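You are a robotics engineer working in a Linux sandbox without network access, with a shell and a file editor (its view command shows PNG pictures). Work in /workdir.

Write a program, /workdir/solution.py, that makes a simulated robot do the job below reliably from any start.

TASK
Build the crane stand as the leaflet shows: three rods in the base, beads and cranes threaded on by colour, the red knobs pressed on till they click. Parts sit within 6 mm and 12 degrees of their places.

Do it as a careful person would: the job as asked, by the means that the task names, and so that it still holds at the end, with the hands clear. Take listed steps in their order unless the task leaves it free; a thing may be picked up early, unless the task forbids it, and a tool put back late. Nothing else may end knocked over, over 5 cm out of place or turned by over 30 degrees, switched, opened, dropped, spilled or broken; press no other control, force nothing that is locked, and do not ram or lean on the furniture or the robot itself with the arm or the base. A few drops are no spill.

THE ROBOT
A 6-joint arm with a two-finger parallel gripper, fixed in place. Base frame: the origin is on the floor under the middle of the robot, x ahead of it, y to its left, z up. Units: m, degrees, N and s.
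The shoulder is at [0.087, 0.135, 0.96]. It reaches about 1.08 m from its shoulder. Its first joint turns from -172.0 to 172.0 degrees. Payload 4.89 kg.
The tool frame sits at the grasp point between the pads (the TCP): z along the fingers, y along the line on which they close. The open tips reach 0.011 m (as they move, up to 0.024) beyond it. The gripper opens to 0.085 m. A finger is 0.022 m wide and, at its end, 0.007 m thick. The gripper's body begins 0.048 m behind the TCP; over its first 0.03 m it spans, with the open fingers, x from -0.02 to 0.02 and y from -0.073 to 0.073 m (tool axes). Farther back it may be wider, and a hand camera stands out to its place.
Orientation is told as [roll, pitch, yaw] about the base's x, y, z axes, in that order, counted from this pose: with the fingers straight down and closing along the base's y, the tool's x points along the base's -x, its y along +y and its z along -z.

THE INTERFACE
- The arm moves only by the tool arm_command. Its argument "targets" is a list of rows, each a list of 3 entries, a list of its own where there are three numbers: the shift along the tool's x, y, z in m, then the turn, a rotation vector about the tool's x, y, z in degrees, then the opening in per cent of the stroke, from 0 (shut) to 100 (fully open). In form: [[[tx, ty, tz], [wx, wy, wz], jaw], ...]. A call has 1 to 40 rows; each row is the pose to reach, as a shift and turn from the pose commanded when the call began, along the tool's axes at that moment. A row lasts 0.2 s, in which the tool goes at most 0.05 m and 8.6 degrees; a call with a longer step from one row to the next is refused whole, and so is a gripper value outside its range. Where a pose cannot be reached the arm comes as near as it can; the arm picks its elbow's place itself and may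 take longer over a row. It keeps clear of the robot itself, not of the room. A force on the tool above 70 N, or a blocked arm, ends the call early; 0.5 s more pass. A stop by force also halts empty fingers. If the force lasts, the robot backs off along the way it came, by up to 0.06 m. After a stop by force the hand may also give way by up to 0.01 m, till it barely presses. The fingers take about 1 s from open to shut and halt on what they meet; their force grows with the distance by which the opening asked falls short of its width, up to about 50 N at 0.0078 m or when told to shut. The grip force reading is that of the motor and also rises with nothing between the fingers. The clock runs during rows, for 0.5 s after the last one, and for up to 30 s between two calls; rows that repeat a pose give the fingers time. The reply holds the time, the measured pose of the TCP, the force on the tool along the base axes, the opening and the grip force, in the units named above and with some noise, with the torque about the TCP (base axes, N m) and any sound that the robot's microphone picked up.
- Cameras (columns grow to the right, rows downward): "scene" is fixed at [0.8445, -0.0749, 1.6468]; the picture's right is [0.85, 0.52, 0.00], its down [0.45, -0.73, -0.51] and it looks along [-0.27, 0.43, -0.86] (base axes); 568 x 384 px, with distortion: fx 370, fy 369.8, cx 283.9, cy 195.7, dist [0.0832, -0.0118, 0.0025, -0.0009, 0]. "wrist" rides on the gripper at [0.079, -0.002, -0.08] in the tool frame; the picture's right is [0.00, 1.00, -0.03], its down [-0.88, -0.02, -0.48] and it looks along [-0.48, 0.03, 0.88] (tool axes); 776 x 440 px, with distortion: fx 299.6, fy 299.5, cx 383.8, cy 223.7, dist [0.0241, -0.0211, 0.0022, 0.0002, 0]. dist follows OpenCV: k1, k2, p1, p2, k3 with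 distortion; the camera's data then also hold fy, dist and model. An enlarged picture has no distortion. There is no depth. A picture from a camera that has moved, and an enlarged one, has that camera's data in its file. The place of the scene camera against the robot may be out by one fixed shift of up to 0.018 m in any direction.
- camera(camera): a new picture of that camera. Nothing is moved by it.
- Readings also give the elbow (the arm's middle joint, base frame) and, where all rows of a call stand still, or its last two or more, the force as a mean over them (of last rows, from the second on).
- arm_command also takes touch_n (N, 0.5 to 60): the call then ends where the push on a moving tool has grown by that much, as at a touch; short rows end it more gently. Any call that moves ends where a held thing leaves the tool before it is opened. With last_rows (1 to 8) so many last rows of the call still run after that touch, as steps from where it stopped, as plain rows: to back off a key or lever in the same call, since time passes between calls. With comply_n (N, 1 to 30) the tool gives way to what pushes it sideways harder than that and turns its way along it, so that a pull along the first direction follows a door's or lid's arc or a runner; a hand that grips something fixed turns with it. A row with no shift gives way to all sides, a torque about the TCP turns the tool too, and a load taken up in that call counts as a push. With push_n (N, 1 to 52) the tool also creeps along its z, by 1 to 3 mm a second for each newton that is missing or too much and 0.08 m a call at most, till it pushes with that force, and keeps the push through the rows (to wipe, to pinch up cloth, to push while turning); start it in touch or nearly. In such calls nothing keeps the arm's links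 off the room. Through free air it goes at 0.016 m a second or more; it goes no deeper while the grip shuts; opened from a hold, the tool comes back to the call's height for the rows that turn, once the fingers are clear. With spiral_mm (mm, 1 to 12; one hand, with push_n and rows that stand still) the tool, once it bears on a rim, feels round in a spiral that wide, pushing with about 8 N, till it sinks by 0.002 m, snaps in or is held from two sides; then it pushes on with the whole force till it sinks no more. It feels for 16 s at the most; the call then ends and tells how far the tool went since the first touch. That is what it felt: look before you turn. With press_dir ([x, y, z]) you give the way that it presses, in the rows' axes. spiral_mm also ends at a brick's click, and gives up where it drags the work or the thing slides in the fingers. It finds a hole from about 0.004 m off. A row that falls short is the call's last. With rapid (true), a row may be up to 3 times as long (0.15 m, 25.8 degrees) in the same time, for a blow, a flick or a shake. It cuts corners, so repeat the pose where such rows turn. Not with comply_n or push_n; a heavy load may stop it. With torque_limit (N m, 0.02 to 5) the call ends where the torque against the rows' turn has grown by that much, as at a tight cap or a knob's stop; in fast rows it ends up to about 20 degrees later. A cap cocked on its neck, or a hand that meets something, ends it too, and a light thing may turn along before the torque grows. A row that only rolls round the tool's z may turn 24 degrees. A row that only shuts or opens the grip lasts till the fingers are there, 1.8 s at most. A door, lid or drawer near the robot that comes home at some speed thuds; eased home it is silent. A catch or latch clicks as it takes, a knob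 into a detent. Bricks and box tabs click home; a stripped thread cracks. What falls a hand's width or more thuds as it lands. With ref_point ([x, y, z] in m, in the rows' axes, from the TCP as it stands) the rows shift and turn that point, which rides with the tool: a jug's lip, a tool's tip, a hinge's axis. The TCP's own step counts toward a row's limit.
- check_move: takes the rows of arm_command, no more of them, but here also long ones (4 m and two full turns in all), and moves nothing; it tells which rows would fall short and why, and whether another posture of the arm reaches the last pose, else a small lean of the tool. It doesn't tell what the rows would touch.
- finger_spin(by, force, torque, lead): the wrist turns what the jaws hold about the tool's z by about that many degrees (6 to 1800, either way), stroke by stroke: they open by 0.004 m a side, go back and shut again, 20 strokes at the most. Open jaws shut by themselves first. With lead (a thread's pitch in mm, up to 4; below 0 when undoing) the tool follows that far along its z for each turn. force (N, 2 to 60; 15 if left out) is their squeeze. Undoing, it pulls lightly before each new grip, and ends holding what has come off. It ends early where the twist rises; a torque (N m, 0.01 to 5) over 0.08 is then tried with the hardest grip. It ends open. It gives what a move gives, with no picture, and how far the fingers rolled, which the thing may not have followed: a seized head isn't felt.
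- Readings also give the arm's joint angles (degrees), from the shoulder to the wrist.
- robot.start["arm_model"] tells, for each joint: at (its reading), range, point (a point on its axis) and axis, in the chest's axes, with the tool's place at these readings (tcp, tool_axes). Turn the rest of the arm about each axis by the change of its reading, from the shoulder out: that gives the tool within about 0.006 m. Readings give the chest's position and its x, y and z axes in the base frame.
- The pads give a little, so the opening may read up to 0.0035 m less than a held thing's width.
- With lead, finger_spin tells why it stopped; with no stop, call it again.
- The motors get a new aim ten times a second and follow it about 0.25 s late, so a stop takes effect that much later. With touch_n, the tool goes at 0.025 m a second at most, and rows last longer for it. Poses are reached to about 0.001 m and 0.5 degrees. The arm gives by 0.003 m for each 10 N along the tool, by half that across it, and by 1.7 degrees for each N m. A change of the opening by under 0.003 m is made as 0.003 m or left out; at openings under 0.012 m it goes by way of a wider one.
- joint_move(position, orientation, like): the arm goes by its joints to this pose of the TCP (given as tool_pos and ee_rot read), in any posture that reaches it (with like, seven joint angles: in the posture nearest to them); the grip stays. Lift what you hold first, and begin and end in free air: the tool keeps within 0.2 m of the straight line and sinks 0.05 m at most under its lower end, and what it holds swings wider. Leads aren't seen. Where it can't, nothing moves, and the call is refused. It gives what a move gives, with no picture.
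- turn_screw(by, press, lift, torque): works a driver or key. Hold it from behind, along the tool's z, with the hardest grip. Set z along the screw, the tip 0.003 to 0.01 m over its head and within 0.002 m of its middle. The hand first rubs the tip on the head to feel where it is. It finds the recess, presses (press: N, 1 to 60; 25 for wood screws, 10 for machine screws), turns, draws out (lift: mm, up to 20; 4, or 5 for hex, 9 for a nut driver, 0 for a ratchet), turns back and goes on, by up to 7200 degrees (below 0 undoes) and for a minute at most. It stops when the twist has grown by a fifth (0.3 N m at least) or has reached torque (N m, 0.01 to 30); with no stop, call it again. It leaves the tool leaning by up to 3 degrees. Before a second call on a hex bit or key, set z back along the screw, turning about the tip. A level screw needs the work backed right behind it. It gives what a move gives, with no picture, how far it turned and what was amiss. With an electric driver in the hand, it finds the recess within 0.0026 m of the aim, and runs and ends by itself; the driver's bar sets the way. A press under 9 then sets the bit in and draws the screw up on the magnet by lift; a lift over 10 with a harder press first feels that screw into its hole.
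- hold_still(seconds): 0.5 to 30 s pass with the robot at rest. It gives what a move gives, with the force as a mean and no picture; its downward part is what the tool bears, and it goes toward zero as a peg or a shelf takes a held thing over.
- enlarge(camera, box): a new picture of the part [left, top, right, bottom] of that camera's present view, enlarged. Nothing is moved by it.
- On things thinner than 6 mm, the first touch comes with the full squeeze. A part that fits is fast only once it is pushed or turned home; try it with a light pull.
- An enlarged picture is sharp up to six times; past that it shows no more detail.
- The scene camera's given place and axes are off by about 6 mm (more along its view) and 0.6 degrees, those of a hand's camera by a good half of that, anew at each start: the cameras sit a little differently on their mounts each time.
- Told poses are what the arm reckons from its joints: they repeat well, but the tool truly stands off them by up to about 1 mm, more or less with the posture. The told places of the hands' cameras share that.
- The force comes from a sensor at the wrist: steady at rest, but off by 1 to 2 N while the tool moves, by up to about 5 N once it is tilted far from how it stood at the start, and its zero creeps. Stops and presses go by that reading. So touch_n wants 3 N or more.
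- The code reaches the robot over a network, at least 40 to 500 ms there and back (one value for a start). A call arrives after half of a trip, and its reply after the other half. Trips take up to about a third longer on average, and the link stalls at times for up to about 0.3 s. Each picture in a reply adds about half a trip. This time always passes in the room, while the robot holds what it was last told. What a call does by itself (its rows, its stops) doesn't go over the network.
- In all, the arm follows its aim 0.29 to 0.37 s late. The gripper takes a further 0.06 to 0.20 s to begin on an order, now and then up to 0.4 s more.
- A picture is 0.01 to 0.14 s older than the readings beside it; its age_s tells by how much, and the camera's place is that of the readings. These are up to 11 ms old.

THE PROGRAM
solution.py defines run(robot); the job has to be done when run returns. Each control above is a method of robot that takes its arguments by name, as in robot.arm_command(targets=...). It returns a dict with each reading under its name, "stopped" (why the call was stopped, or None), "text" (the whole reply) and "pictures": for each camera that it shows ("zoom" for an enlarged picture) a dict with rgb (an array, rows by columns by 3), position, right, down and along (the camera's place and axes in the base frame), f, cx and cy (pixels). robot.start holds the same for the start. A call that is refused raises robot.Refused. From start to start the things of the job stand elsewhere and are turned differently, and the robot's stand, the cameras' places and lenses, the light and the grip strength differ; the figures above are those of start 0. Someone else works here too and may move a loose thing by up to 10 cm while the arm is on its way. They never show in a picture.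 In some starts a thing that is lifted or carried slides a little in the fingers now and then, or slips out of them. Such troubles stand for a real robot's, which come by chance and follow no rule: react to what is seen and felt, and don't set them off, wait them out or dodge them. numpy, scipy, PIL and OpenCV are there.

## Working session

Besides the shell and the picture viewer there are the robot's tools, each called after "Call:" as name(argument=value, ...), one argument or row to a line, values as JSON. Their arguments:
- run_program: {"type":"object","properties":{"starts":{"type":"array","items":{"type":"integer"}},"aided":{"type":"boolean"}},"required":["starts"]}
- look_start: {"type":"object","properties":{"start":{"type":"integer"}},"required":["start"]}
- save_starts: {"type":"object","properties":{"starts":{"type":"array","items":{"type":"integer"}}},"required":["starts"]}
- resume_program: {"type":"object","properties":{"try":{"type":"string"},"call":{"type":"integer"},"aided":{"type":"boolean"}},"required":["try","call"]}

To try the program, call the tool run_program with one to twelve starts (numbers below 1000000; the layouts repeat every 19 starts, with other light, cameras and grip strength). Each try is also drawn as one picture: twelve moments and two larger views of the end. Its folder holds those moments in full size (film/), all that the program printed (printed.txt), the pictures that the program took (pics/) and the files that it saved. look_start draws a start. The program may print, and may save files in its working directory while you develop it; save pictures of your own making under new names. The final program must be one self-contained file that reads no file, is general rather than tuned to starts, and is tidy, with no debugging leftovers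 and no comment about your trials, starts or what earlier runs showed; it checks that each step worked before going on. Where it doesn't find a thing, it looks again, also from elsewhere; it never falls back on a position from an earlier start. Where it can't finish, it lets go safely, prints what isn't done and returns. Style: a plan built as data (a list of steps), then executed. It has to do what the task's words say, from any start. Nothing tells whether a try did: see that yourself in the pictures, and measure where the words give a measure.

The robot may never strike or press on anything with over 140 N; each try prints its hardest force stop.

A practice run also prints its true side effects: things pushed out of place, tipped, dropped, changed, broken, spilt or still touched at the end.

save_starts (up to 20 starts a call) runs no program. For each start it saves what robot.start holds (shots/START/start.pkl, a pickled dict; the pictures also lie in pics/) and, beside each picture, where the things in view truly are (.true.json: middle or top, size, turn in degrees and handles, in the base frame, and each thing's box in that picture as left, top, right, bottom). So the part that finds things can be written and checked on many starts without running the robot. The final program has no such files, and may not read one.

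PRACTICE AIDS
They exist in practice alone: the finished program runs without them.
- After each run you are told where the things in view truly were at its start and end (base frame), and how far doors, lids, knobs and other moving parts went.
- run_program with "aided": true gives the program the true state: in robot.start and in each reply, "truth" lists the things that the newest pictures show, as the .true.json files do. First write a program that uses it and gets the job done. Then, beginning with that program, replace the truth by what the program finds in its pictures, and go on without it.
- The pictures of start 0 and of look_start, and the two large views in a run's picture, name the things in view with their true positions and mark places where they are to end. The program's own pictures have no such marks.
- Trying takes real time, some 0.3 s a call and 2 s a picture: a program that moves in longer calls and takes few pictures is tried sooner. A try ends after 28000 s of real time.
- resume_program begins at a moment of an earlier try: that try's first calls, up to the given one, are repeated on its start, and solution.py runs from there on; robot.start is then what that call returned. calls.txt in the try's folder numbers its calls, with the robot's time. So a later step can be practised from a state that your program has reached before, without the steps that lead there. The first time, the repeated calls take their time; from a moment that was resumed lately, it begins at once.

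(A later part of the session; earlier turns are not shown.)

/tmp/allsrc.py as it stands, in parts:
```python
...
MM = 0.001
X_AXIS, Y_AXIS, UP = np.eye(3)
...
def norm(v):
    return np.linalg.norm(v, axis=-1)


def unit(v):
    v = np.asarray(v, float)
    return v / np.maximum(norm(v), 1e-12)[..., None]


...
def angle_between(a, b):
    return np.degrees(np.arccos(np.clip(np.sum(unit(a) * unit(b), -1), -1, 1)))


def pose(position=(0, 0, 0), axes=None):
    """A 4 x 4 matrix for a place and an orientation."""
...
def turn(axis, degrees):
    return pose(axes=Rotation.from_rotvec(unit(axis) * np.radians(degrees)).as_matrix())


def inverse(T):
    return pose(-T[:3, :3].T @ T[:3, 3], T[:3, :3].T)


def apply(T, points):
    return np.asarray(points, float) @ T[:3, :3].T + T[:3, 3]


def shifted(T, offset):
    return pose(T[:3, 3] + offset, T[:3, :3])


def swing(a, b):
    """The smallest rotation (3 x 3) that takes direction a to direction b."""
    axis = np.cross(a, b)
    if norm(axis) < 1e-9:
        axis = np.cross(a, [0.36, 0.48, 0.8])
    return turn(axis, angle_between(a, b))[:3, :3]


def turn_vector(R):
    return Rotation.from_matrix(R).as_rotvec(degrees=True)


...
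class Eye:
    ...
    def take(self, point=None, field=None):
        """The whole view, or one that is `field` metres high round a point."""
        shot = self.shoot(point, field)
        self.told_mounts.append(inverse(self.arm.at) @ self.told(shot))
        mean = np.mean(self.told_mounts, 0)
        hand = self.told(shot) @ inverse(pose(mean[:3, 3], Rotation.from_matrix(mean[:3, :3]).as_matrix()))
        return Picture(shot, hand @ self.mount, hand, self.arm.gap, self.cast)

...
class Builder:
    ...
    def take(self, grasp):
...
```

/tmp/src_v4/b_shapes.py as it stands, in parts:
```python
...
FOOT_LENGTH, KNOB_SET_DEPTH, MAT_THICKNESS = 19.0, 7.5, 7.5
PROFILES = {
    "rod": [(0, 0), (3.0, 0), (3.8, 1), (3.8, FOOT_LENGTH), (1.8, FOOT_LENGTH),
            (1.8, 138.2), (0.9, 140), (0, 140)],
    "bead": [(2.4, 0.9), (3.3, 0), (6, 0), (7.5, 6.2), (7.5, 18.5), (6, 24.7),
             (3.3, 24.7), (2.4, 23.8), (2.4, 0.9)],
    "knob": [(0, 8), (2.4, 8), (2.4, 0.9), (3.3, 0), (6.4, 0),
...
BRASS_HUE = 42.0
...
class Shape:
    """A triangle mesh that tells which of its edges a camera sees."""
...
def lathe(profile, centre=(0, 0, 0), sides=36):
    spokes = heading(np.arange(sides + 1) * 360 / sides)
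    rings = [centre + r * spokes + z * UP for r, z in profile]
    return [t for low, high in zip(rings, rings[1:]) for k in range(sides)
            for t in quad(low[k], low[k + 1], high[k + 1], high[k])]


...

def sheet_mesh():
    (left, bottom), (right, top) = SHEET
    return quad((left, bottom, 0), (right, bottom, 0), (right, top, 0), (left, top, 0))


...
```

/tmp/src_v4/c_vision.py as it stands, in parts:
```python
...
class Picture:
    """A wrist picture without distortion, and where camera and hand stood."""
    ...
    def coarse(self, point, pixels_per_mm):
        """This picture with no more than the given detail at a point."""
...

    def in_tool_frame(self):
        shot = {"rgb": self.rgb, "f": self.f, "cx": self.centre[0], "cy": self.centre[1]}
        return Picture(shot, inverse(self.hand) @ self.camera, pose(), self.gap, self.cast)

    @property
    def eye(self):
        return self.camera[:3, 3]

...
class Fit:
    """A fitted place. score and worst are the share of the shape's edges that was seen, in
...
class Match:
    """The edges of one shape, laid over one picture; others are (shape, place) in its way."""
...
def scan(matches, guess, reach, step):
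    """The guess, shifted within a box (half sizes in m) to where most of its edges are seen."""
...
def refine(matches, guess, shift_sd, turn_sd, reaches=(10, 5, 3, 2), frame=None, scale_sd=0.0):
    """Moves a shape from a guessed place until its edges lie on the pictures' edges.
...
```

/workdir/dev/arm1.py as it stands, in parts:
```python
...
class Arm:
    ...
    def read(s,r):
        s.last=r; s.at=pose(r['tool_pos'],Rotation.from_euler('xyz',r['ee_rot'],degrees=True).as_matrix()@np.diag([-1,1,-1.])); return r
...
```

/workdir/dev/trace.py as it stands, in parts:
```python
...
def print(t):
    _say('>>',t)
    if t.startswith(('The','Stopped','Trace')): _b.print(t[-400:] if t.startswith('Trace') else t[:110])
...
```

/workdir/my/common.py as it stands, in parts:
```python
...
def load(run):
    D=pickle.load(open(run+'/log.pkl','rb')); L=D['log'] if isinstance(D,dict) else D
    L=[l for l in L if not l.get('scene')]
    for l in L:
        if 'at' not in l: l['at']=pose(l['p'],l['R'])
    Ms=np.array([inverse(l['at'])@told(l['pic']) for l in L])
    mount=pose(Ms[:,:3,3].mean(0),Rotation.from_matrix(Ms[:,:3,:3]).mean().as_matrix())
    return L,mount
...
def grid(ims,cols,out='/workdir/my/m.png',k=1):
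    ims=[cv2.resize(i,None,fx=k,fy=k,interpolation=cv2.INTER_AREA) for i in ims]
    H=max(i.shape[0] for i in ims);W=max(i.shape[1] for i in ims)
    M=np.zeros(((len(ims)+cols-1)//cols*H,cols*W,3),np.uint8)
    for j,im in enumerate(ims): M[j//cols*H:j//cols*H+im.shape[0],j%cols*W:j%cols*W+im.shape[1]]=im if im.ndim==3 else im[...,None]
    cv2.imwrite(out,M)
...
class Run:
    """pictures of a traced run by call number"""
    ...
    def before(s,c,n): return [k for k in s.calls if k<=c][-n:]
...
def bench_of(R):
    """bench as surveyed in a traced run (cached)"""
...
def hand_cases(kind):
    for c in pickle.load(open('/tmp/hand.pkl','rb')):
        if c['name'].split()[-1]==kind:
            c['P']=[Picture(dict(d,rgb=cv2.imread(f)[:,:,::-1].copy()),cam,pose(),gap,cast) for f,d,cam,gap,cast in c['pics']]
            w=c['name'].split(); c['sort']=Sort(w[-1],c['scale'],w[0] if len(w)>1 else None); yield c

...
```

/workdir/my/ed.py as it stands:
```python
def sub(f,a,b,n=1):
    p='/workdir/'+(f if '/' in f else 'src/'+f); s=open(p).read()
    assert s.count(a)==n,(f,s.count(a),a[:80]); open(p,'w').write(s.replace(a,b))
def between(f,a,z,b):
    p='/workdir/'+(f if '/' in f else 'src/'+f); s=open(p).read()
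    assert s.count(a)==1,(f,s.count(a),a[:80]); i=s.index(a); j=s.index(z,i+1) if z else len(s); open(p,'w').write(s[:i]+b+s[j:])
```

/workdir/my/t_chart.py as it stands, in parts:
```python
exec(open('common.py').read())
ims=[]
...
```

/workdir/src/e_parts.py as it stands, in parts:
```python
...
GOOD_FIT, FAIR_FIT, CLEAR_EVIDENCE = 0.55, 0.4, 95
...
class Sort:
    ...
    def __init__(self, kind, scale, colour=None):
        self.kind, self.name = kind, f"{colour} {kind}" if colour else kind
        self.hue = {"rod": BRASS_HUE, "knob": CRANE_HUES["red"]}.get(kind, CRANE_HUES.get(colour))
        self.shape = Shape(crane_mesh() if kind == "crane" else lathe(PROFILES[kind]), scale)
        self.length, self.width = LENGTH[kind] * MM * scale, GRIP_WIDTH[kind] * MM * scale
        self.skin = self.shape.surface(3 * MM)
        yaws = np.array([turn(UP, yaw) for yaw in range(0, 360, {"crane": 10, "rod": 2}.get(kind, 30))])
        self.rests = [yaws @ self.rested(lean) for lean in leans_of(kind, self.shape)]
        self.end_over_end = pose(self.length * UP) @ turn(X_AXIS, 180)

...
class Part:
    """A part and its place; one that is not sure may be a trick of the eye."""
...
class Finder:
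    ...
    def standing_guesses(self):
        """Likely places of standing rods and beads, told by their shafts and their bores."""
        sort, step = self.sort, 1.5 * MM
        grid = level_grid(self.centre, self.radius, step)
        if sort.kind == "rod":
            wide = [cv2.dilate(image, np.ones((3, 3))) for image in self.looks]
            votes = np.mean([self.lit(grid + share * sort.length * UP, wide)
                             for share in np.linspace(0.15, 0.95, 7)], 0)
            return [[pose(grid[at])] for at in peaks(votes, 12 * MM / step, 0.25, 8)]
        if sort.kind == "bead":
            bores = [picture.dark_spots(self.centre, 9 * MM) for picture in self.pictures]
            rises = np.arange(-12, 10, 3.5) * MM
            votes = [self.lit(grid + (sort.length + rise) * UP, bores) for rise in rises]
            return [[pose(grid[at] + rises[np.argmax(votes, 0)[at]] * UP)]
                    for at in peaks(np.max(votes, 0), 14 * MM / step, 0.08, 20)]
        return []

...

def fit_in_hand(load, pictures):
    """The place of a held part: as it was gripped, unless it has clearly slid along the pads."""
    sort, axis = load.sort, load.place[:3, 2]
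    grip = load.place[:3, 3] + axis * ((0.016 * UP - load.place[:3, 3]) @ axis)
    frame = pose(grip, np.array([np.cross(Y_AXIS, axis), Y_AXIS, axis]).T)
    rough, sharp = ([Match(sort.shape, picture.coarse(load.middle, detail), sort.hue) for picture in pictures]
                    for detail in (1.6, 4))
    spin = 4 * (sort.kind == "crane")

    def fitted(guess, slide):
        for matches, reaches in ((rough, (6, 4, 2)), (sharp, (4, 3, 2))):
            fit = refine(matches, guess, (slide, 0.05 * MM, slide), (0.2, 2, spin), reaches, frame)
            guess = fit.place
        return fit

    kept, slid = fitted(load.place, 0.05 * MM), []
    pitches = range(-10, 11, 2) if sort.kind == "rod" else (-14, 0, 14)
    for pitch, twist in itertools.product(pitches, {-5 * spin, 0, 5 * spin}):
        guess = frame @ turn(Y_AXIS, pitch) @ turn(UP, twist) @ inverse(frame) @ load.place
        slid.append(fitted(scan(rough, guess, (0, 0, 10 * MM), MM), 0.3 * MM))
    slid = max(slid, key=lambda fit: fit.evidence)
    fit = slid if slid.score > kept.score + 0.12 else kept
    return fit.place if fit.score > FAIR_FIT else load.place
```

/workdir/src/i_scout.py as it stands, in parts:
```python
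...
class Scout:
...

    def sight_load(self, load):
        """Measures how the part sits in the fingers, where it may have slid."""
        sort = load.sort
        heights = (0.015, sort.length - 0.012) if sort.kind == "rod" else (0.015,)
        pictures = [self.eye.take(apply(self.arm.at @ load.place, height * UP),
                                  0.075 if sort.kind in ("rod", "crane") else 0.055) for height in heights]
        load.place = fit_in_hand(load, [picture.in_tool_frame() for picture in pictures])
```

View /workdir/start0/pics/000_scene.png

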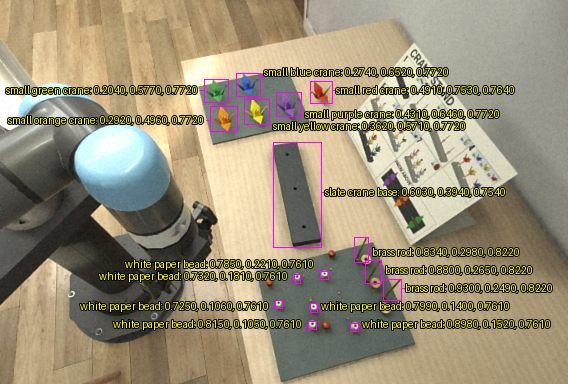

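```bash
cd /workdir/my && cp -r ../src /tmp/src_v5 && cat /tmp/t_meas.txt && python - <<'E'
from ed import *
sub('c_vision.py','''    def in_tool_frame(self):
        shot = {"rgb": self.rgb, "f": self.f, "cx": self.centre[0], "cy": self.centre[1]}
        return Picture(shot, inverse(self.hand) @ self.camera, pose(), self.gap, self.cast)
''','''    def in_frame(self, frame):
        """This picture with the camera and the hand counted from another frame."""
        shot = {"rgb": self.rgb, "f": self.f, "cx": self.centre[0], "cy": self.centre[1]}
        return Picture(shot, *inverse(frame) @ [self.camera, self.hand], self.gap, self.cast)
''')
sub('b_shapes.py','''def sheet_mesh():''','''def rod_foot_mesh():
    return lathe(PROFILES["rod"][:5] + [(1.8, FOOT_LENGTH + 2)])


def sheet_mesh():''')
sub('e_parts.py','''        self.kind, self.name = kind, f"{colour} {kind}" if colour else kind
''','''        self.kind, self.scale, self.name = kind, scale, f"{colour} {kind}" if colour else kind
''')
between('e_parts.py','def fit_in_hand(',None,'''def fit_held_rod(rod, picture):
    """The fit of a held rod's foot, which may have swung along the pads (x)."""
    foot, at = Shape(rod_foot_mesh(), rod.sort.scale), rod.place[:3, 3]
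    rough, sharp = ([Match(foot, picture.coarse(at, detail), BRASS_HUE)] for detail in (2, 8))
    guess = scan(rough, rod.place, np.array([25, 1.5, 0]) * MM, 0.5 * MM)
    return refine(sharp, guess, np.array([2, 2, 15]) * MM, 0, (5, 3, 2, 2),
                  pose(at, swing(UP, at - picture.eye)))


def fit_held_piece(piece, picture):
    """The fit of a short held part, which may have slid down (z) and tipped (about y)."""
    sort, spin, fits = piece.sort, 4 * (piece.sort.kind == "crane"), []
    rough, sharp = ([Match(sort.shape, picture.coarse(piece.middle, detail), sort.hue)]
                    for detail in (1.6, 4))
    for pitch, twist in itertools.product((0, -12, 12), {-5 * spin, 0, 5 * spin}):
        guess = turn(Y_AXIS, pitch) @ turn(UP, twist) @ piece.place
        fit = Fit(scan(rough, guess, (0, 0, 12 * MM), MM), 0.0)
        for matches, reaches in ((rough, (6, 4, 2)), (sharp, (4, 3, 2))):
            fit = refine(matches, fit.place, np.array([0.01, 0.05, 1]) * MM, (0.2, 2, spin),
                         reaches, pose())
        fits.append(fit)
    return max(fits, key=lambda fit: fit.evidence)


def fit_in_hand(load, picture):
    """The place of a held part in the tool frame. One picture tells little of a distance,
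    so the part is moved along the line of sight only if it has clearly slid."""
    axis, is_rod = load.place[:3, 2], load.sort.kind == "rod"
    frame = pose(gripped_point(load), swing(Y_AXIS, np.cross(axis, np.cross(Y_AXIS, axis)))
                 @ turn(Y_AXIS, np.degrees(np.arctan2(axis[0], axis[2])))[:3, :3])
    picture, held = picture.in_frame(picture.hand @ frame), inverse(frame) @ load.place
    fit = (fit_held_rod if is_rod else fit_held_piece)(Part(load.sort, held), picture)
    if fit.score < FAIR_FIT:
        return load.place
    mark = pose(0.015 * UP)
    was, now = held @ mark, fit.place @ mark
    ray, shift = unit(now[:3, 3] - picture.eye), (now - was)[:3, 3]
    if norm(np.cross(shift, ray)) < (2.5 if is_rod else 1.3) * MM and norm(shift) < 9 * MM:
        now = shifted(now, -(shift @ ray) * ray)
    if angle_between(now[:3, 2], UP) < 3:
        now = pose(now[:3, 3], swing(now[:3, 2], UP) @ now[:3, :3])
    place = frame @ now @ inverse(mark)
    return swung_to(load, place[:3, 3]) if is_rod else place


def gripped_point(load):
    """The point of a held part's axis that lies between the pads."""
    end, axis = load.place[:3, 3], load.place[:3, 2]
    return end + axis * ((0.016 * UP - end) @ axis)


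def swung_to(rod, foot):
    """The place of a held rod once its foot is known to be at this point."""
    return pose(foot, swing(rod.place[:3, 2], gripped_point(rod) - foot) @ rod.place[:3, :3])


''')
between('i_scout.py','    def sight_load(',None,'''    def sight_load(self, load):
        """Measures how the part sits in the fingers, where it may have slid."""
        picture = self.eye.take(apply(self.arm.at @ load.place, 0.015 * UP),
                                0.075 if load.sort.kind in ("rod", "crane") else 0.055)
        load.place = fit_in_hand(load, picture)


''')
E
cat > t_hand.py <<'E'
exec(open('common.py').read())
_p,_r=fit_held_piece,fit_held_rod; last=[None]
def wrapf(f):
    def g(p,pic): last[0]=(f(p,pic),p); return last[0][0]
    return g
fit_held_piece,fit_held_rod=wrapf(_p),wrapf(_r)
for kind in sys.argv[1].split(','):
  D=[]
  for c in hand_cases(kind):
    L=c['load']; r=fit_in_hand(Part(c['sort'],L),c['P'][0]); f,p=last[0]
    ax=L[:3,2]; F=np.array([np.cross(Y_AXIS,ax),Y_AXIS,ax])
    d=F@(r-L)[:3,3]*1000; w=F@turn_vector(r[:3,:3]@L[:3,:3].T); D.append(np.r_[d,w])
    if abs(d).max()>1.2 or abs(w).max()>2.5 or f.score<.55 or c['low'][0][:1]=='F':
        print(kind,c['run'][1:].replace('_start','_'),c['call'],'%.2f'%f.score,d.round(1),w.round(1),c['low'][0][:5],c['low'][0].split('seat')[1][:21])
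  D=np.array(D); print(kind,len(D),'median',np.median(D,0),'mad',1.48*np.median(abs(D-np.median(D,0)),0))
E
python t_hand.py rod,bead,knob,crane
```

```text
1004 c57 rod was score 0.86/0.85 now 0.86/0.85 [-0.88 -0.15 -0.17] 0.1s
1004 c327 blue crane was score 0.81/0.76 now 0.81/0.77 [-8.73 -0.71 -2.42] 0.9s
1004 c335 blue crane was score 0.80/0.77 now 0.80/0.77 [-8.78 -0.6  -2.42] 0.9s
1004: 19 done
1006 c52 rod was score 0.84/0.81 now 0.84/0.80 [-0.35 -0.21  0.79] 0.2s
1006 c73 rod was score 0.85/0.83 now 0.85/0.83 [-0.44 -0.24  0.78] 0.1s
1006 c94 rod was score 0.85/0.84 now 0.85/0.84 [-0.54 -0.32  0.8 ] 0.1s
1006: 3 done
1011 c51 rod was score 0.86/0.84 now 0.85/0.84 [0.06 0.77 0.15] 0.1s
1011 c213 green crane was score 0.74/0.71 now 0.75/0.71 [-9.14 -2.78 -2.62] 0.6s
1011: 18 done
1014 c72 rod was score 0.84/0.84 now 0.84/0.84 [0.63 0.76 0.06] 0.2s
1014: 3 done
1015 c63 rod was score 0.69/0.54 now None 0.2s
1015: 12 done
1017 c123 bead was None now None 0.3s
1017: 19 done
1018 c30 rod was score 0.86/0.86 now 0.86/0.86 [-0.05  0.15 -1.11] 0.1s
1018 c46 rod was score 0.84/0.84 now 0.85/0.84 [ 0.64 -0.01 -1.16] 0.2s
1018 c67 rod was score 0.86/0.86 now 0.86/0.86 [ 0.09  0.15 -1.14] 0.1s
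1018 c88 rod was score 0.85/0.84 now 0.85/0.84 [-0.03  0.09 -1.13] 0.1s
1018 c166 bead was score 0.85/0.80 now None 0.2s
1018 c226 blue crane was score 0.78/0.73 now 0.83/0.80 [ 0.02  0.12 -0.75] 0.7s
1018 c314 purple crane was score 0.66/0.64 now 0.74/0.74 [ 0.31  0.16 -0.73] 1.1s
1018 c334 orange crane was score 0.76/0.75 now 0.81/0.80 [ 0.04  0.09 -0.77] 1.1s
1018: 20 done
1019 c36 rod was score 0.81/0.78 now 0.81/0.78 [0.67 0.85 0.09] 0.2s
1019 c78 rod was score 0.83/0.80 now 0.84/0.81 [ 0.79  0.41 -0.05] 0.2s
1019 c327 green crane was score 0.67/0.64 now 0.69/0.66 [-2.48  8.62 -2.35] 0.9s
1019 c334 green crane was score 0.82/0.80 now 0.81/0.79 [-2.33  8.11 -2.06] 0.9s
1019: 19 done
18: 3 done
26: 19 done
3: 19 done
35: 3 done
rod 14_23 40 0.53 [-0.   0.1 -0. ] [0.1 0.  0. ] True   [ 0.03 -0.07  0.08] 
rod 14_23 61 0.52 [-0.   0.1 -0. ] [ 0.1  0.  -0. ] True   [ 0.29  0.02 -0.15] 
rod 14_23 82 0.53 [-0.3  0.1 -0.1] [ 0.1  0.1 -0. ] True   [-0.07 -0.95  2.11] 
rod 14_26 58 0.54 [-0.5  0.1 -0.2] [ 0.   0.3 -0. ] True   [-0.4   0.11  0.35] 
rod 14_3 67 0.52 [-0.1 -0.  -0. ] [-0.  0. -0.] True   [0.67 0.35 0.11] F [
rod 17_1004 67 0.63 [-1.4 -0.2 -0.8] [-0.1  0.7  0. ] True   [-0.22  0.03 -0.75] 
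rod 17_1006 83 0.52 [-0.3  0.1 -0.2] [0.1 0.1 0. ] True   [0.23 0.17 0.96] F [
rod 17_1006 104 0.49 [ -1.4   0.1 -16.5] [ 0.   0.6 -0. ] False  [-0.31 -1.59 33.08] 
rod 17_1006 113 0.50 [ -3.    0.2 -16.9] [0.1 1.3 0. ] False  [-0.05 -1.2  32.74] 
rod 17_1006 122 0.51 [ -4.9   0.2 -17.7] [ 0.1  2.1 -0. ] False  [-0.96 -0.74 33.35] 
rod 17_1006 137 0.48 [ -5.4   0.2 -18.6] [0.1 2.3 0. ] False  [-1.2  -1.64 32.71] 
rod 17_1011 102 0.53 [-0.1  0.1 -0. ] [0.1 0.  0. ] True   [-0.13 -1.19  2.68] 
rod 17_1017 91 0.53 [-0.1  0.  -0. ] [0. 0. 0.] True   [-0.29 -0.1   0.06] 
rod 17_1018 56 0.54 [-0.4 -0.  -0.2] [-0.   0.2 -0. ] True   [-0.24 -0.69  2.48] 
rod 17_1018 77 0.51 [-0.8 -0.1 -0.5] [-0.   0.4  0. ] True   [0.   0.03 1.06] F [
rod 17_1019 46 0.50 [ 0.2 -0.   0.1] [-0.  -0.1 -0. ] True   [ 0.08 -0.13  1.  ] 
rod 17_1019 67 0.52 [ 0.1 -0.   0.1] [-0.  -0.1 -0. ] True   [-0.01 -0.22  1.49] 
rod 17_1019 88 0.54 [-0.1 -0.  -0. ] [-0.  0.  0.] True   [-0.05  0.22  1.09] 
rod 17_18 61 0.55 [  0.5  -0.1 -10. ] [-0.  -0.2 -0. ] False  [-0.03 -0.5  32.86] 
rod 17_18 70 0.56 [  0.4  -0.1 -10. ] [-0.  -0.2  0. ] False  [-0.2  -0.15 32.49] 
rod 17_18 79 0.60 [  1.   -0.1 -11.1] [-0.  -0.5 -0. ] False  [-0.91  1.45 32.65] 
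rod 17_18 94 0.66 [  1.   -0.1 -11.1] [-0.  -0.5 -0. ] False  [-0.63  0.01 32.66] 
rod 76 median [-0.18  0.   -0.08  0.    0.09  0.  ] mad [0.33 0.12 0.16 0.06 0.16 0.  ]
bead 14_11 279 0.36 [0. 0. 0.] [0. 0. 0.] True   [-0.15 -0.28 23.62] 
bead 14_23 270 0.51 [-4.2  0.  -2.4] [-0.  12.4 -0. ] True   [0.35 0.09 0.42] F [
bead 14_8 262 0.37 [0. 0. 0.] [0. 0. 0.] True   [-0.23 -0.15  0.3 ] 
bead 17_1004 148 0.32 [0. 0. 0.] [0. 0. 0.] True   [-0.29  0.62 42.2 ] 
bead 17_1004 228 0.49 [-3.5  0.   0. ] [ 0.  12.1  0. ] True   [ 0.05 -0.2   0.62] 
bead 17_1004 268 0.45 [3.2 0.  0.6] [  0.  -10.8  -0. ] True   [-0.4   0.17  0.63] 
bead 17_1011 162 0.36 [0. 0. 0.] [0. 0. 0.] True   [ 0.38  0.41 48.03] 
bead 17_1011 282 0.36 [0. 0. 0.] [0. 0. 0.] True   [-0.02  0.13  0.82] 
bead 17_1017 304 0.23 [0. 0. 0.] [0. 0. 0.] True   [-0.01  0.3   0.26] 
bead 17_26 142 0.35 [0. 0. 0.] [0. 0. 0.] True   [ 0.57 -0.02 42.93] 
bead 110 median [-0.02  0.   -0.02 -0.   -0.    0.  ] mad [0.14 0.01 0.11 0.   0.   0.  ]
knob 14_1 385 0.61 [ 0.8  0.  -0.1] [ 0.  -3.9 -0. ] True   [ 0.61  0.5  -1.83] 
knob 14_1 445 0.60 [ 2.8 -0.   0.2] [ -0. -11.   0.] True   [-0.1   0.14 -1.04] 
knob 14_10 384 0.67 [ 0.5 -0.  -0.2] [ 0.  -3.1 -0. ] True   [ 0.5  -0.33 -0.73] 
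knob 14_10 413 0.71 [ 0.7  0.  -0.1] [ 0.  -3.3 -0. ] True   [ 0.51  0.23 -1.09] 
knob 14_17 433 0.63 [ 0.8 -0.  -0.3] [-0.  -5.1  0. ] True   [ 0.   -0.04 -1.11] 
knob 14_5 366 0.64 [ 0.8  0.  -0.1] [ 0. -4. -0.] True   [ 0.63  0.14 -1.86] 
knob 14_5 396 0.67 [0.9 0.  0. ] [ 0.  -3.5 -0. ] True   [-0.37 -0.17 -1.37] 
knob 14_5 426 0.67 [ 0.8 -0.  -0.1] [ 0.  -3.9 -0. ] True   [-0.1   0.39 -1.43] 
knob 14_8 351 0.66 [ 0.4  0.  -0.3] [ 0.  -3.1  0. ] True   [ 0.43  0.49 -1.32] 
knob 14_8 411 0.62 [ 0.9 -0.  -0.3] [-0.  -4.7  0. ] True   [ 0.32 -0.04 -1.03] 
knob 17_1011 399 0.73 [ 0.6 -0.  -0.2] [-0.  -3.1 -0. ] True   [ 0.11  0.11 -0.81] 
knob 17_1011 428 0.71 [1.1 0.  0. ] [-0.  -4.2  0. ] True   [ 0.48  0.32 -1.17] 
knob 17_1017 392 0.66 [0.9 0.  0. ] [ 0.  -3.2  0. ] True   [ 0.15 -0.48 -1.14] 
knob 17_1018 443 0.69 [0.9 0.  0.1] [ 0.  -3.2 -0. ] True   [-0.42 -0.14 -1.7 ] 
knob 17_1019 364 0.63 [ 1.1  0.  -0.1] [ 0.  -5.1 -0. ] True   [ 0.19 -0.08 -1.04] 
knob 17_1019 394 0.66 [ 0.8  0.  -0. ] [ 0.  -3.2 -0. ] True   [-0.3   0.69 -0.99] 
knob 17_26 426 0.65 [ 0.7  0.  -0.1] [ 0.  -3.3 -0. ] True   [ 0.13  0.38 -1.5 ] 
knob 17_3 355 0.69 [ 0.9 -0.   0.1] [-0. -3.  0.] True   [ 0.48  0.5  -1.54] 
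knob 17_3 384 0.71 [ 1.   0.  -0.1] [ 0.  -4.5 -0. ] True   [ 0.83  0.6  -1.6 ] 
knob 17_3 415 0.68 [ 0.7  0.  -0.1] [-0.  -3.4  0. ] True   [-0.36 -0.17 -1.21] 
knob 45 median [ 0.12  0.   -0.12  0.   -0.   -0.  ] mad [0.72 0.01 0.19 0.   0.   0.  ]
crane 14_1 162 0.53 [ 0.2 -0.   0.1] [ 0.  -0.   0.2] True   [-0.67 -0.65  9.1 ] 
crane 14_1 182 0.54 [-3.3 -0.  -0. ] [-0.   6.3  0.2] True   [ 0.09 -0.17  9.37] 
crane 14_1 202 0.49 [-0.5  0.  -0.4] [-0.   0.   0.1] True   [0.46 0.16 9.7 ] F [
crane 14_1 311 0.55 [ 0.1 -0.   0.1] [-0.   0.   0.2] True   [-0.03 -0.1   0.54] 
crane 14_1 331 0.48 [-0.2  0.  -0.2] [-0.  -0.   0.2] True   [ 0.12 -0.13  0.4 ] 
crane 14_10 162 0.47 [0. 0. 0.] [ 0.   0.  -3.3] True   [0.07 0.26 0.79] F [
crane 14_10 293 0.49 [-0.3 -0.  -0.2] [ 0.  -0.   0.1] True   [ 0.22 -0.18  0.51] 
crane 14_10 313 0.52 [-1.   0.  -0.7] [-0.  -0.  -0.1] True   [-0.45  0.58  1.36] 
crane 14_10 333 0.55 [-0.6  0.  -0.4] [-0.   0.  -5.2] True   [ 0.32 -0.05  0.97] 
crane 14_11 199 0.51 [-2.9  0.  -0.5] [0.  6.  0.2] True   [0.03 0.36 6.56] F [
crane 14_11 219 0.53 [-3.  -0.  -1.1] [ 0.   6.1 -0. ] True   [0.36 0.47 6.51] F [
crane 14_11 318 0.52 [-0.2  0.1 -0.4] [ -0.   -0.  -10.5] True   [0.46 0.39 0.68] F [
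crane 14_11 338 0.44 [-0.4 -0.  -0.3] [ 0. -0. -0.] True   [0.46 0.34 1.08] F [
crane 14_11 358 0.46 [-0.7 -0.  -0.5] [ 0.   0.  -0.1] True   [-0.59 -0.02  0.98] 
crane 14_15 172 0.55 [-0.5 -0.  -0.3] [-0.   0.   0.3] True   [0.81 0.47 9.5 ] F [
crane 14_15 213 0.53 [-0.2 -0.  -0.1] [-0.  -0.   0.3] True   [ 0.47 -0.72  8.29] 
crane 14_15 302 0.54 [-0.1 -0.  -0.1] [-0.   0.   0.2] True   [0.38 0.36 0.25] F [
crane 14_17 224 0.52 [-0.4 -0.  -0.3] [-0.   0.   0.1] True   [ 0.2  -0.1  12.26] 
crane 14_17 333 0.54 [-0.4 -0.  -0.3] [-0. -0.  0.] True   [0.46 0.07 1.13] F [
crane 14_17 353 0.53 [-0.1 -0.  -0.1] [ 0.  -0.   0.2] True   [0.11 0.21 1.01] F [
crane 14_35 168 0.40 [-0.1 -0.  -0.2] [-0.  -0.   3.4] True   [0.45 0.39 0.49] F [
crane 14_35 188 0.49 [-1.  -0.1 -0.7] [-0.   0.   0.4] True   [0.05 0.29 6.24] F [
crane 14_35 208 0.48 [-0.5 -0.  -0.4] [ 0.  -0.  -0.2] True   [0.2  0.53 9.24] F [
crane 14_8 162 0.53 [-0.2  0.  -0.2] [-0.   0.  -0.3] True   [0.26 0.11 9.56] F [
crane 14_8 202 0.51 [-0.1 -0.  -0.1] [ 0.  -0.  -0.5] True   [-0.25 -0.89 10.3 ] 
crane 14_8 311 0.54 [-0.2 -0.  -0.1] [-0.  -0.  -0.4] True   [0.01 0.37 0.24] F [
crane 14_8 331 0.49 [-0.4 -0.  -0.3] [0.  0.  0.5] True   [ 0.43 -0.03  1.03] 
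crane 17_1004 168 0.54 [ 0. -0.  0.] [-0. -0.  1.] True   [ 0.02  0.14 -0.01] 
crane 17_1004 208 0.53 [-0.8 -0.  -0.6] [-0.  -0.   0.1] True   [-0.18  0.53  6.29] 
crane 17_1004 316 0.50 [-0.4 -0.  -0.3] [-0.   0.   4.5] True   [-0.02  0.63  0.93] 
crane 17_1011 202 0.46 [-0.3  0.  -0.2] [0.  0.  0.2] True   [-0.05  0.19  8.9 ] 
crane 17_1011 310 0.45 [-0.2  0.  -0.1] [ 0.  -0.   0.2] True   [-0.05 -0.1   0.81] 
crane 17_1011 330 0.49 [-0.4 -0.  -0.3] [ 0.  -0.   0.3] True   [ 0.02 -0.21  0.47] 
crane 17_1011 350 0.50 [-0.3 -0.  -0.2] [ 0.  -0.   0.4] True   [0.19 0.   1.55] F [
crane 17_1015 174 0.50 [-0.6  0.  -0.5] [ 0.  -0.  -0.5] True   [ 0.46 -0.11  6.23] 
crane 17_1015 214 0.51 [0.1 0.  0.1] [-0.  -0.  -0.3] True   [ 0.18 -0.3   6.13] 
crane 17_1017 204 0.47 [-0.2  0.  -0.3] [ 0.  -0.  -1.8] True   [0.49 0.2  0.69] F [
crane 17_1017 224 0.53 [-0.7 -0.  -0.5] [ 0.  -0.  -0.1] True   [-0.22 -0.12 10.  ] 
crane 17_1017 244 0.51 [-0.4 -0.  -0.3] [ 0.  -0.  -0.3] True   [-0.15  0.52  9.56] 
crane 17_1017 332 0.46 [-0.1 -0.1 -0.1] [0.  0.  0.4] True   [-0.24 -0.    0.77] 
crane 17_1018 195 0.50 [-0.3  0.1 -0.3] [ 0.  -0.  -0.6] True   [-0.24  0.23  6.25] 
crane 17_1018 215 0.48 [-0.6  0.1 -0.5] [-0.   0.  -0.1] True   [0.24 0.19 6.29] F [
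crane 17_1018 235 0.53 [-0.4  0.1 -0.3] [-0.   0.  -0.5] True   [-0.01  0.56  6.49] 
crane 17_1018 323 0.48 [ 0.4 -0.   0.8] [-0.  -0.   0.7] True   [-0.07 -0.19  0.11] 
crane 17_1018 343 0.53 [-0.4  0.1 -0.4] [ 0.   0.  -0.6] True   [0.02 0.3  1.54] F [
crane 17_1018 363 0.55 [-0.5  0.1 -0.4] [ 0.   0.  -0.4] True   [-0.38 -0.32  1.53] 
crane 17_1019 188 0.52 [-0.6  0.  -0.4] [-0.  0. -0.] True   [ 0.07  0.31 12.83] 
crane 17_1019 208 0.49 [-0.5  0.  -0.4] [ 0.  -0.   0.4] True   [-0.42  0.25 12.25] 
crane 17_1019 296 0.49 [-0.4  0.  -0.3] [-0.  -0.   0.1] True   [0.16 0.54 0.76] F [
crane 17_1019 316 0.51 [-0.3  0.  -0.2] [0.  0.  0.3] True   [0.44 0.27 0.79] F [
crane 17_26 162 0.47 [-0.8 -0.  -0.6] [ 0.  -0.   0.1] True   [0.08 0.77 9.25] F [
crane 17_26 307 0.52 [-0.4  0.  -0.3] [-0.  -0.   0.1] True   [0.01 0.38 0.87] F [
crane 17_26 327 0.48 [-3.3 -0.  -1.4] [-0.   6.8 -0.2] True   [-0.02 -0.17  1.36] 
crane 17_26 347 0.51 [-3.1 -0.  -0.4] [-0.   6.1  0.1] True   [-0.58 -0.21  0.63] 
crane 17_3 162 0.51 [-0.7  0.  -0.5] [-0.   0.  -0.2] True   [-0.07  0.02  9.56] 
crane 17_3 182 0.52 [-0.1  0.  -2.2] [-0.   0.  -0.2] True   [0.27 0.08 6.48] F [
crane 17_3 202 0.53 [-0.1 -0.  -0.1] [-0.   0.   4.5] True   [ 0.24 -0.03  9.76] 
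crane 98 median [-0.33 -0.   -0.26 -0.   -0.    0.08] mad [0.27 0.02 0.22 0.   0.   0.26]
```

```bash
cd /workdir/my && python - <<'E'
from ed import *
between('e_parts.py','def fit_held_piece(','def gripped_point(','''def fit_held_piece(piece, picture):
    """The fit of a short held part, which may have slid along its axis (z) or spun about it."""
    sort, spin = piece.sort, 4 * (piece.sort.kind == "crane")
    rough, sharp = ([Match(sort.shape, picture.coarse(piece.middle, detail), sort.hue)]
                    for detail in (1.6, 4))

    def fitted(guess):
        for matches in (rough, sharp):
            fit = refine(matches, guess, np.array([0.05, 0.05, 0.3]) * MM, (0.1, 0.1, spin), (4, 3, 2))
            guess = fit.place
        return fit

    kept = fitted(piece.place)
    slid = max((fitted(scan(rough, piece.place @ turn(UP, twist), (0, 0, 14 * MM), MM))
                for twist in {-5 * spin, 0, 5 * spin}), key=lambda fit: fit.score)
    return slid if slid.score > kept.score + 0.08 else kept


def fit_in_hand(load, picture):
    """The place of a held part in the tool frame. One picture tells little of a distance,
    so the part is moved along the line of sight only if it has clearly slid."""
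    axis, is_rod = load.place[:3, 2], load.sort.kind == "rod"
    frame = pose(gripped_point(load)) @ turn(Y_AXIS, np.degrees(np.arctan2(axis[0], axis[2])))
    picture, held = picture.in_frame(picture.hand @ frame), inverse(frame) @ load.place
    fit = (fit_held_rod if is_rod else fit_held_piece)(Part(load.sort, held), picture)
    if fit.score < FAIR_FIT:
        return load.place
    ray, shift = unit(apply(fit.place, 0.015 * UP) - picture.eye), (fit.place - held)[:3, 3]
    slid = norm(np.cross(shift, ray)) > (2.5 if is_rod else 1.3) * MM or norm(shift) > 9 * MM
    place = frame @ (fit.place if slid else shifted(fit.place, -(shift @ ray) * ray))
    return swung_to(load, place[:3, 3]) if is_rod else place


''')
sub('my/t_hand.py',"f.score<.55","f.score<.42")
E
python t_hand.py bead,knob,crane | cut -c1-120; cat > t_hand2.py <<'E'
"""pretend the part has slid: start from a wrong place"""
exec(open('common.py').read())
rng=np.random.default_rng(0)
for kind in sys.argv[1].split(','):
  E=[]
  for c in hand_cases(kind):
    if c['low'][0][:1]=='F': continue
    L=c['load']; s=rng.uniform(2,12); G=L@pose(s*MM*UP); r=fit_in_hand(Part(c['sort'],G),c['P'][0])
    ax=L[:3,2]; F=np.array([np.cross(Y_AXIS,ax),Y_AXIS,ax]); E.append(np.r_[F@(r-L)[:3,3]*1000,s])
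  E=np.array(E); print(kind,len(E),'lateral pct',np.percentile(abs(E[:,0]),[50,80,90,95,100]),'axial',np.percentile(abs(E[:,2]),[50,80,90,95,100]))
E
python t_hand2.py rod,bead,knob,crane
```

```text
bead 110 median [-0.04  0.   -0.03 -0.01 -0.01  0.  ] mad [0.1  0.01 0.08 0.01 0.01 0.  ]
knob 45 median [-0.03 -0.   -0.03 -0.   -0.01 -0.  ] mad [0.15 0.01 0.12 0.   0.01 0.  ]
crane 14_10 162 0.45 [ 0.1 -0.   0.1] [ 0.   0.  -3.2] True   [0.07 0.26 0.79] F [
crane 14_10 333 0.48 [-0.2 -0.  -0.2] [ 0. -0. -5.] True   [ 0.32 -0.05  0.97] 
crane 14_11 318 0.30 [0. 0. 0.] [0. 0. 0.] True   [0.46 0.39 0.68] F [
crane 14_35 168 0.45 [-0.  -0.  -0.1] [-0.  -0.   4.7] True   [0.45 0.39 0.49] F [
crane 14_35 188 0.40 [-0.3 -0.  -0.2] [-0. -0. -0.] True   [0.05 0.29 6.24] F [
crane 17_1004 316 0.51 [-0. -0. -0.] [-0.  -0.   4.7] True   [-0.02  0.63  0.93] 
crane 17_1011 350 0.40 [0. 0. 0.] [0. 0. 0.] True   [0.19 0.   1.55] F [
crane 17_3 202 0.54 [-0.1 -0.  -0.1] [ 0.  -0.   4.5] True   [ 0.24 -0.03  9.76] 
crane 98 median [-0.24 -0.   -0.18  0.   -0.04  0.03] mad [0.17 0.01 0.11 0.01 0.02 0.25]
rod 68 lateral pct [0.87 1.96 2.08 2.17 3.71] axial [1.76 3.74 4.53 5.61 6.4 ]
bead 110 lateral pct [0.01 0.02 0.02 0.03 1.01] axial [0.26 0.47 0.84 3.66 9.11]
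knob 45 lateral pct [0.01 0.01 0.01 0.02 1.  ] axial [0.3  0.5  0.74 0.89 1.89]
crane 98 lateral pct [0.02 0.02 0.03 0.03 0.9 ] axial [0.66 1.11 1.29 1.44 6.89]
```

```bash
cd /workdir/my && python - <<'E'
from ed import *
sub('e_parts.py',"(2.5 if is_rod else 1.3) * MM","1.5 * MM")
E
grep -E "^\[(63) " ../runs/017_start1015/trace.txt | cut -c1-170; grep -E "^\[(166) " ../runs/017_start1018/trace.txt | cut -c1-170;  grep -E "base score" ../runs/017_start1018/trace.txt | cut -c1-170; python - <<'E'
exec(open('common.py').read())
ims=[]
for n,c in ((1015,63),(1018,166)):
    R=Run(f'017_start{n}'); ims+=[p.rgb[:,:,::-1] for p in R(*R.before(c,2))]
    B=bench_of(R); print(B.base[:3,3],B.table)
grid(ims,2,k=.6)
E
```

```text
[63 66s]     shape score 0.69/0.54 at [852.18 302.45 887.38] lean 0.1 yaw 0.0 moved [-0.35 -0.17  1.16]
[63 66s]   measure rod score 0.69/0.54 at [852.09 302.32 748.97] lean 0.1 yaw 0.0 moved [0.31 1.26 1.16]
[63 66s]   take cost 0 tilt 0 open 13.6 q [ 12.  56.  45. 101.  90.  -3.]
[166 80s]   measure bead score 0.85/0.80 at [676.   314.73 739.52] lean 87.7 yaw 20.7 moved [0.71 0.01 1.6 ]
[166 81s]   take cost 31 tilt 42 open 24.6 q [  29.   50.   94.  156.  131. -109.]
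[17 3s] base score 0.95/0.89 at [616.74 522.35 761.16] lean 0.0 yaw 28.3 0.9762421705354357
[0.58 0.47 0.77] 0.7397550040062727
[0.61 0.52 0.76] 0.734781463954797
```

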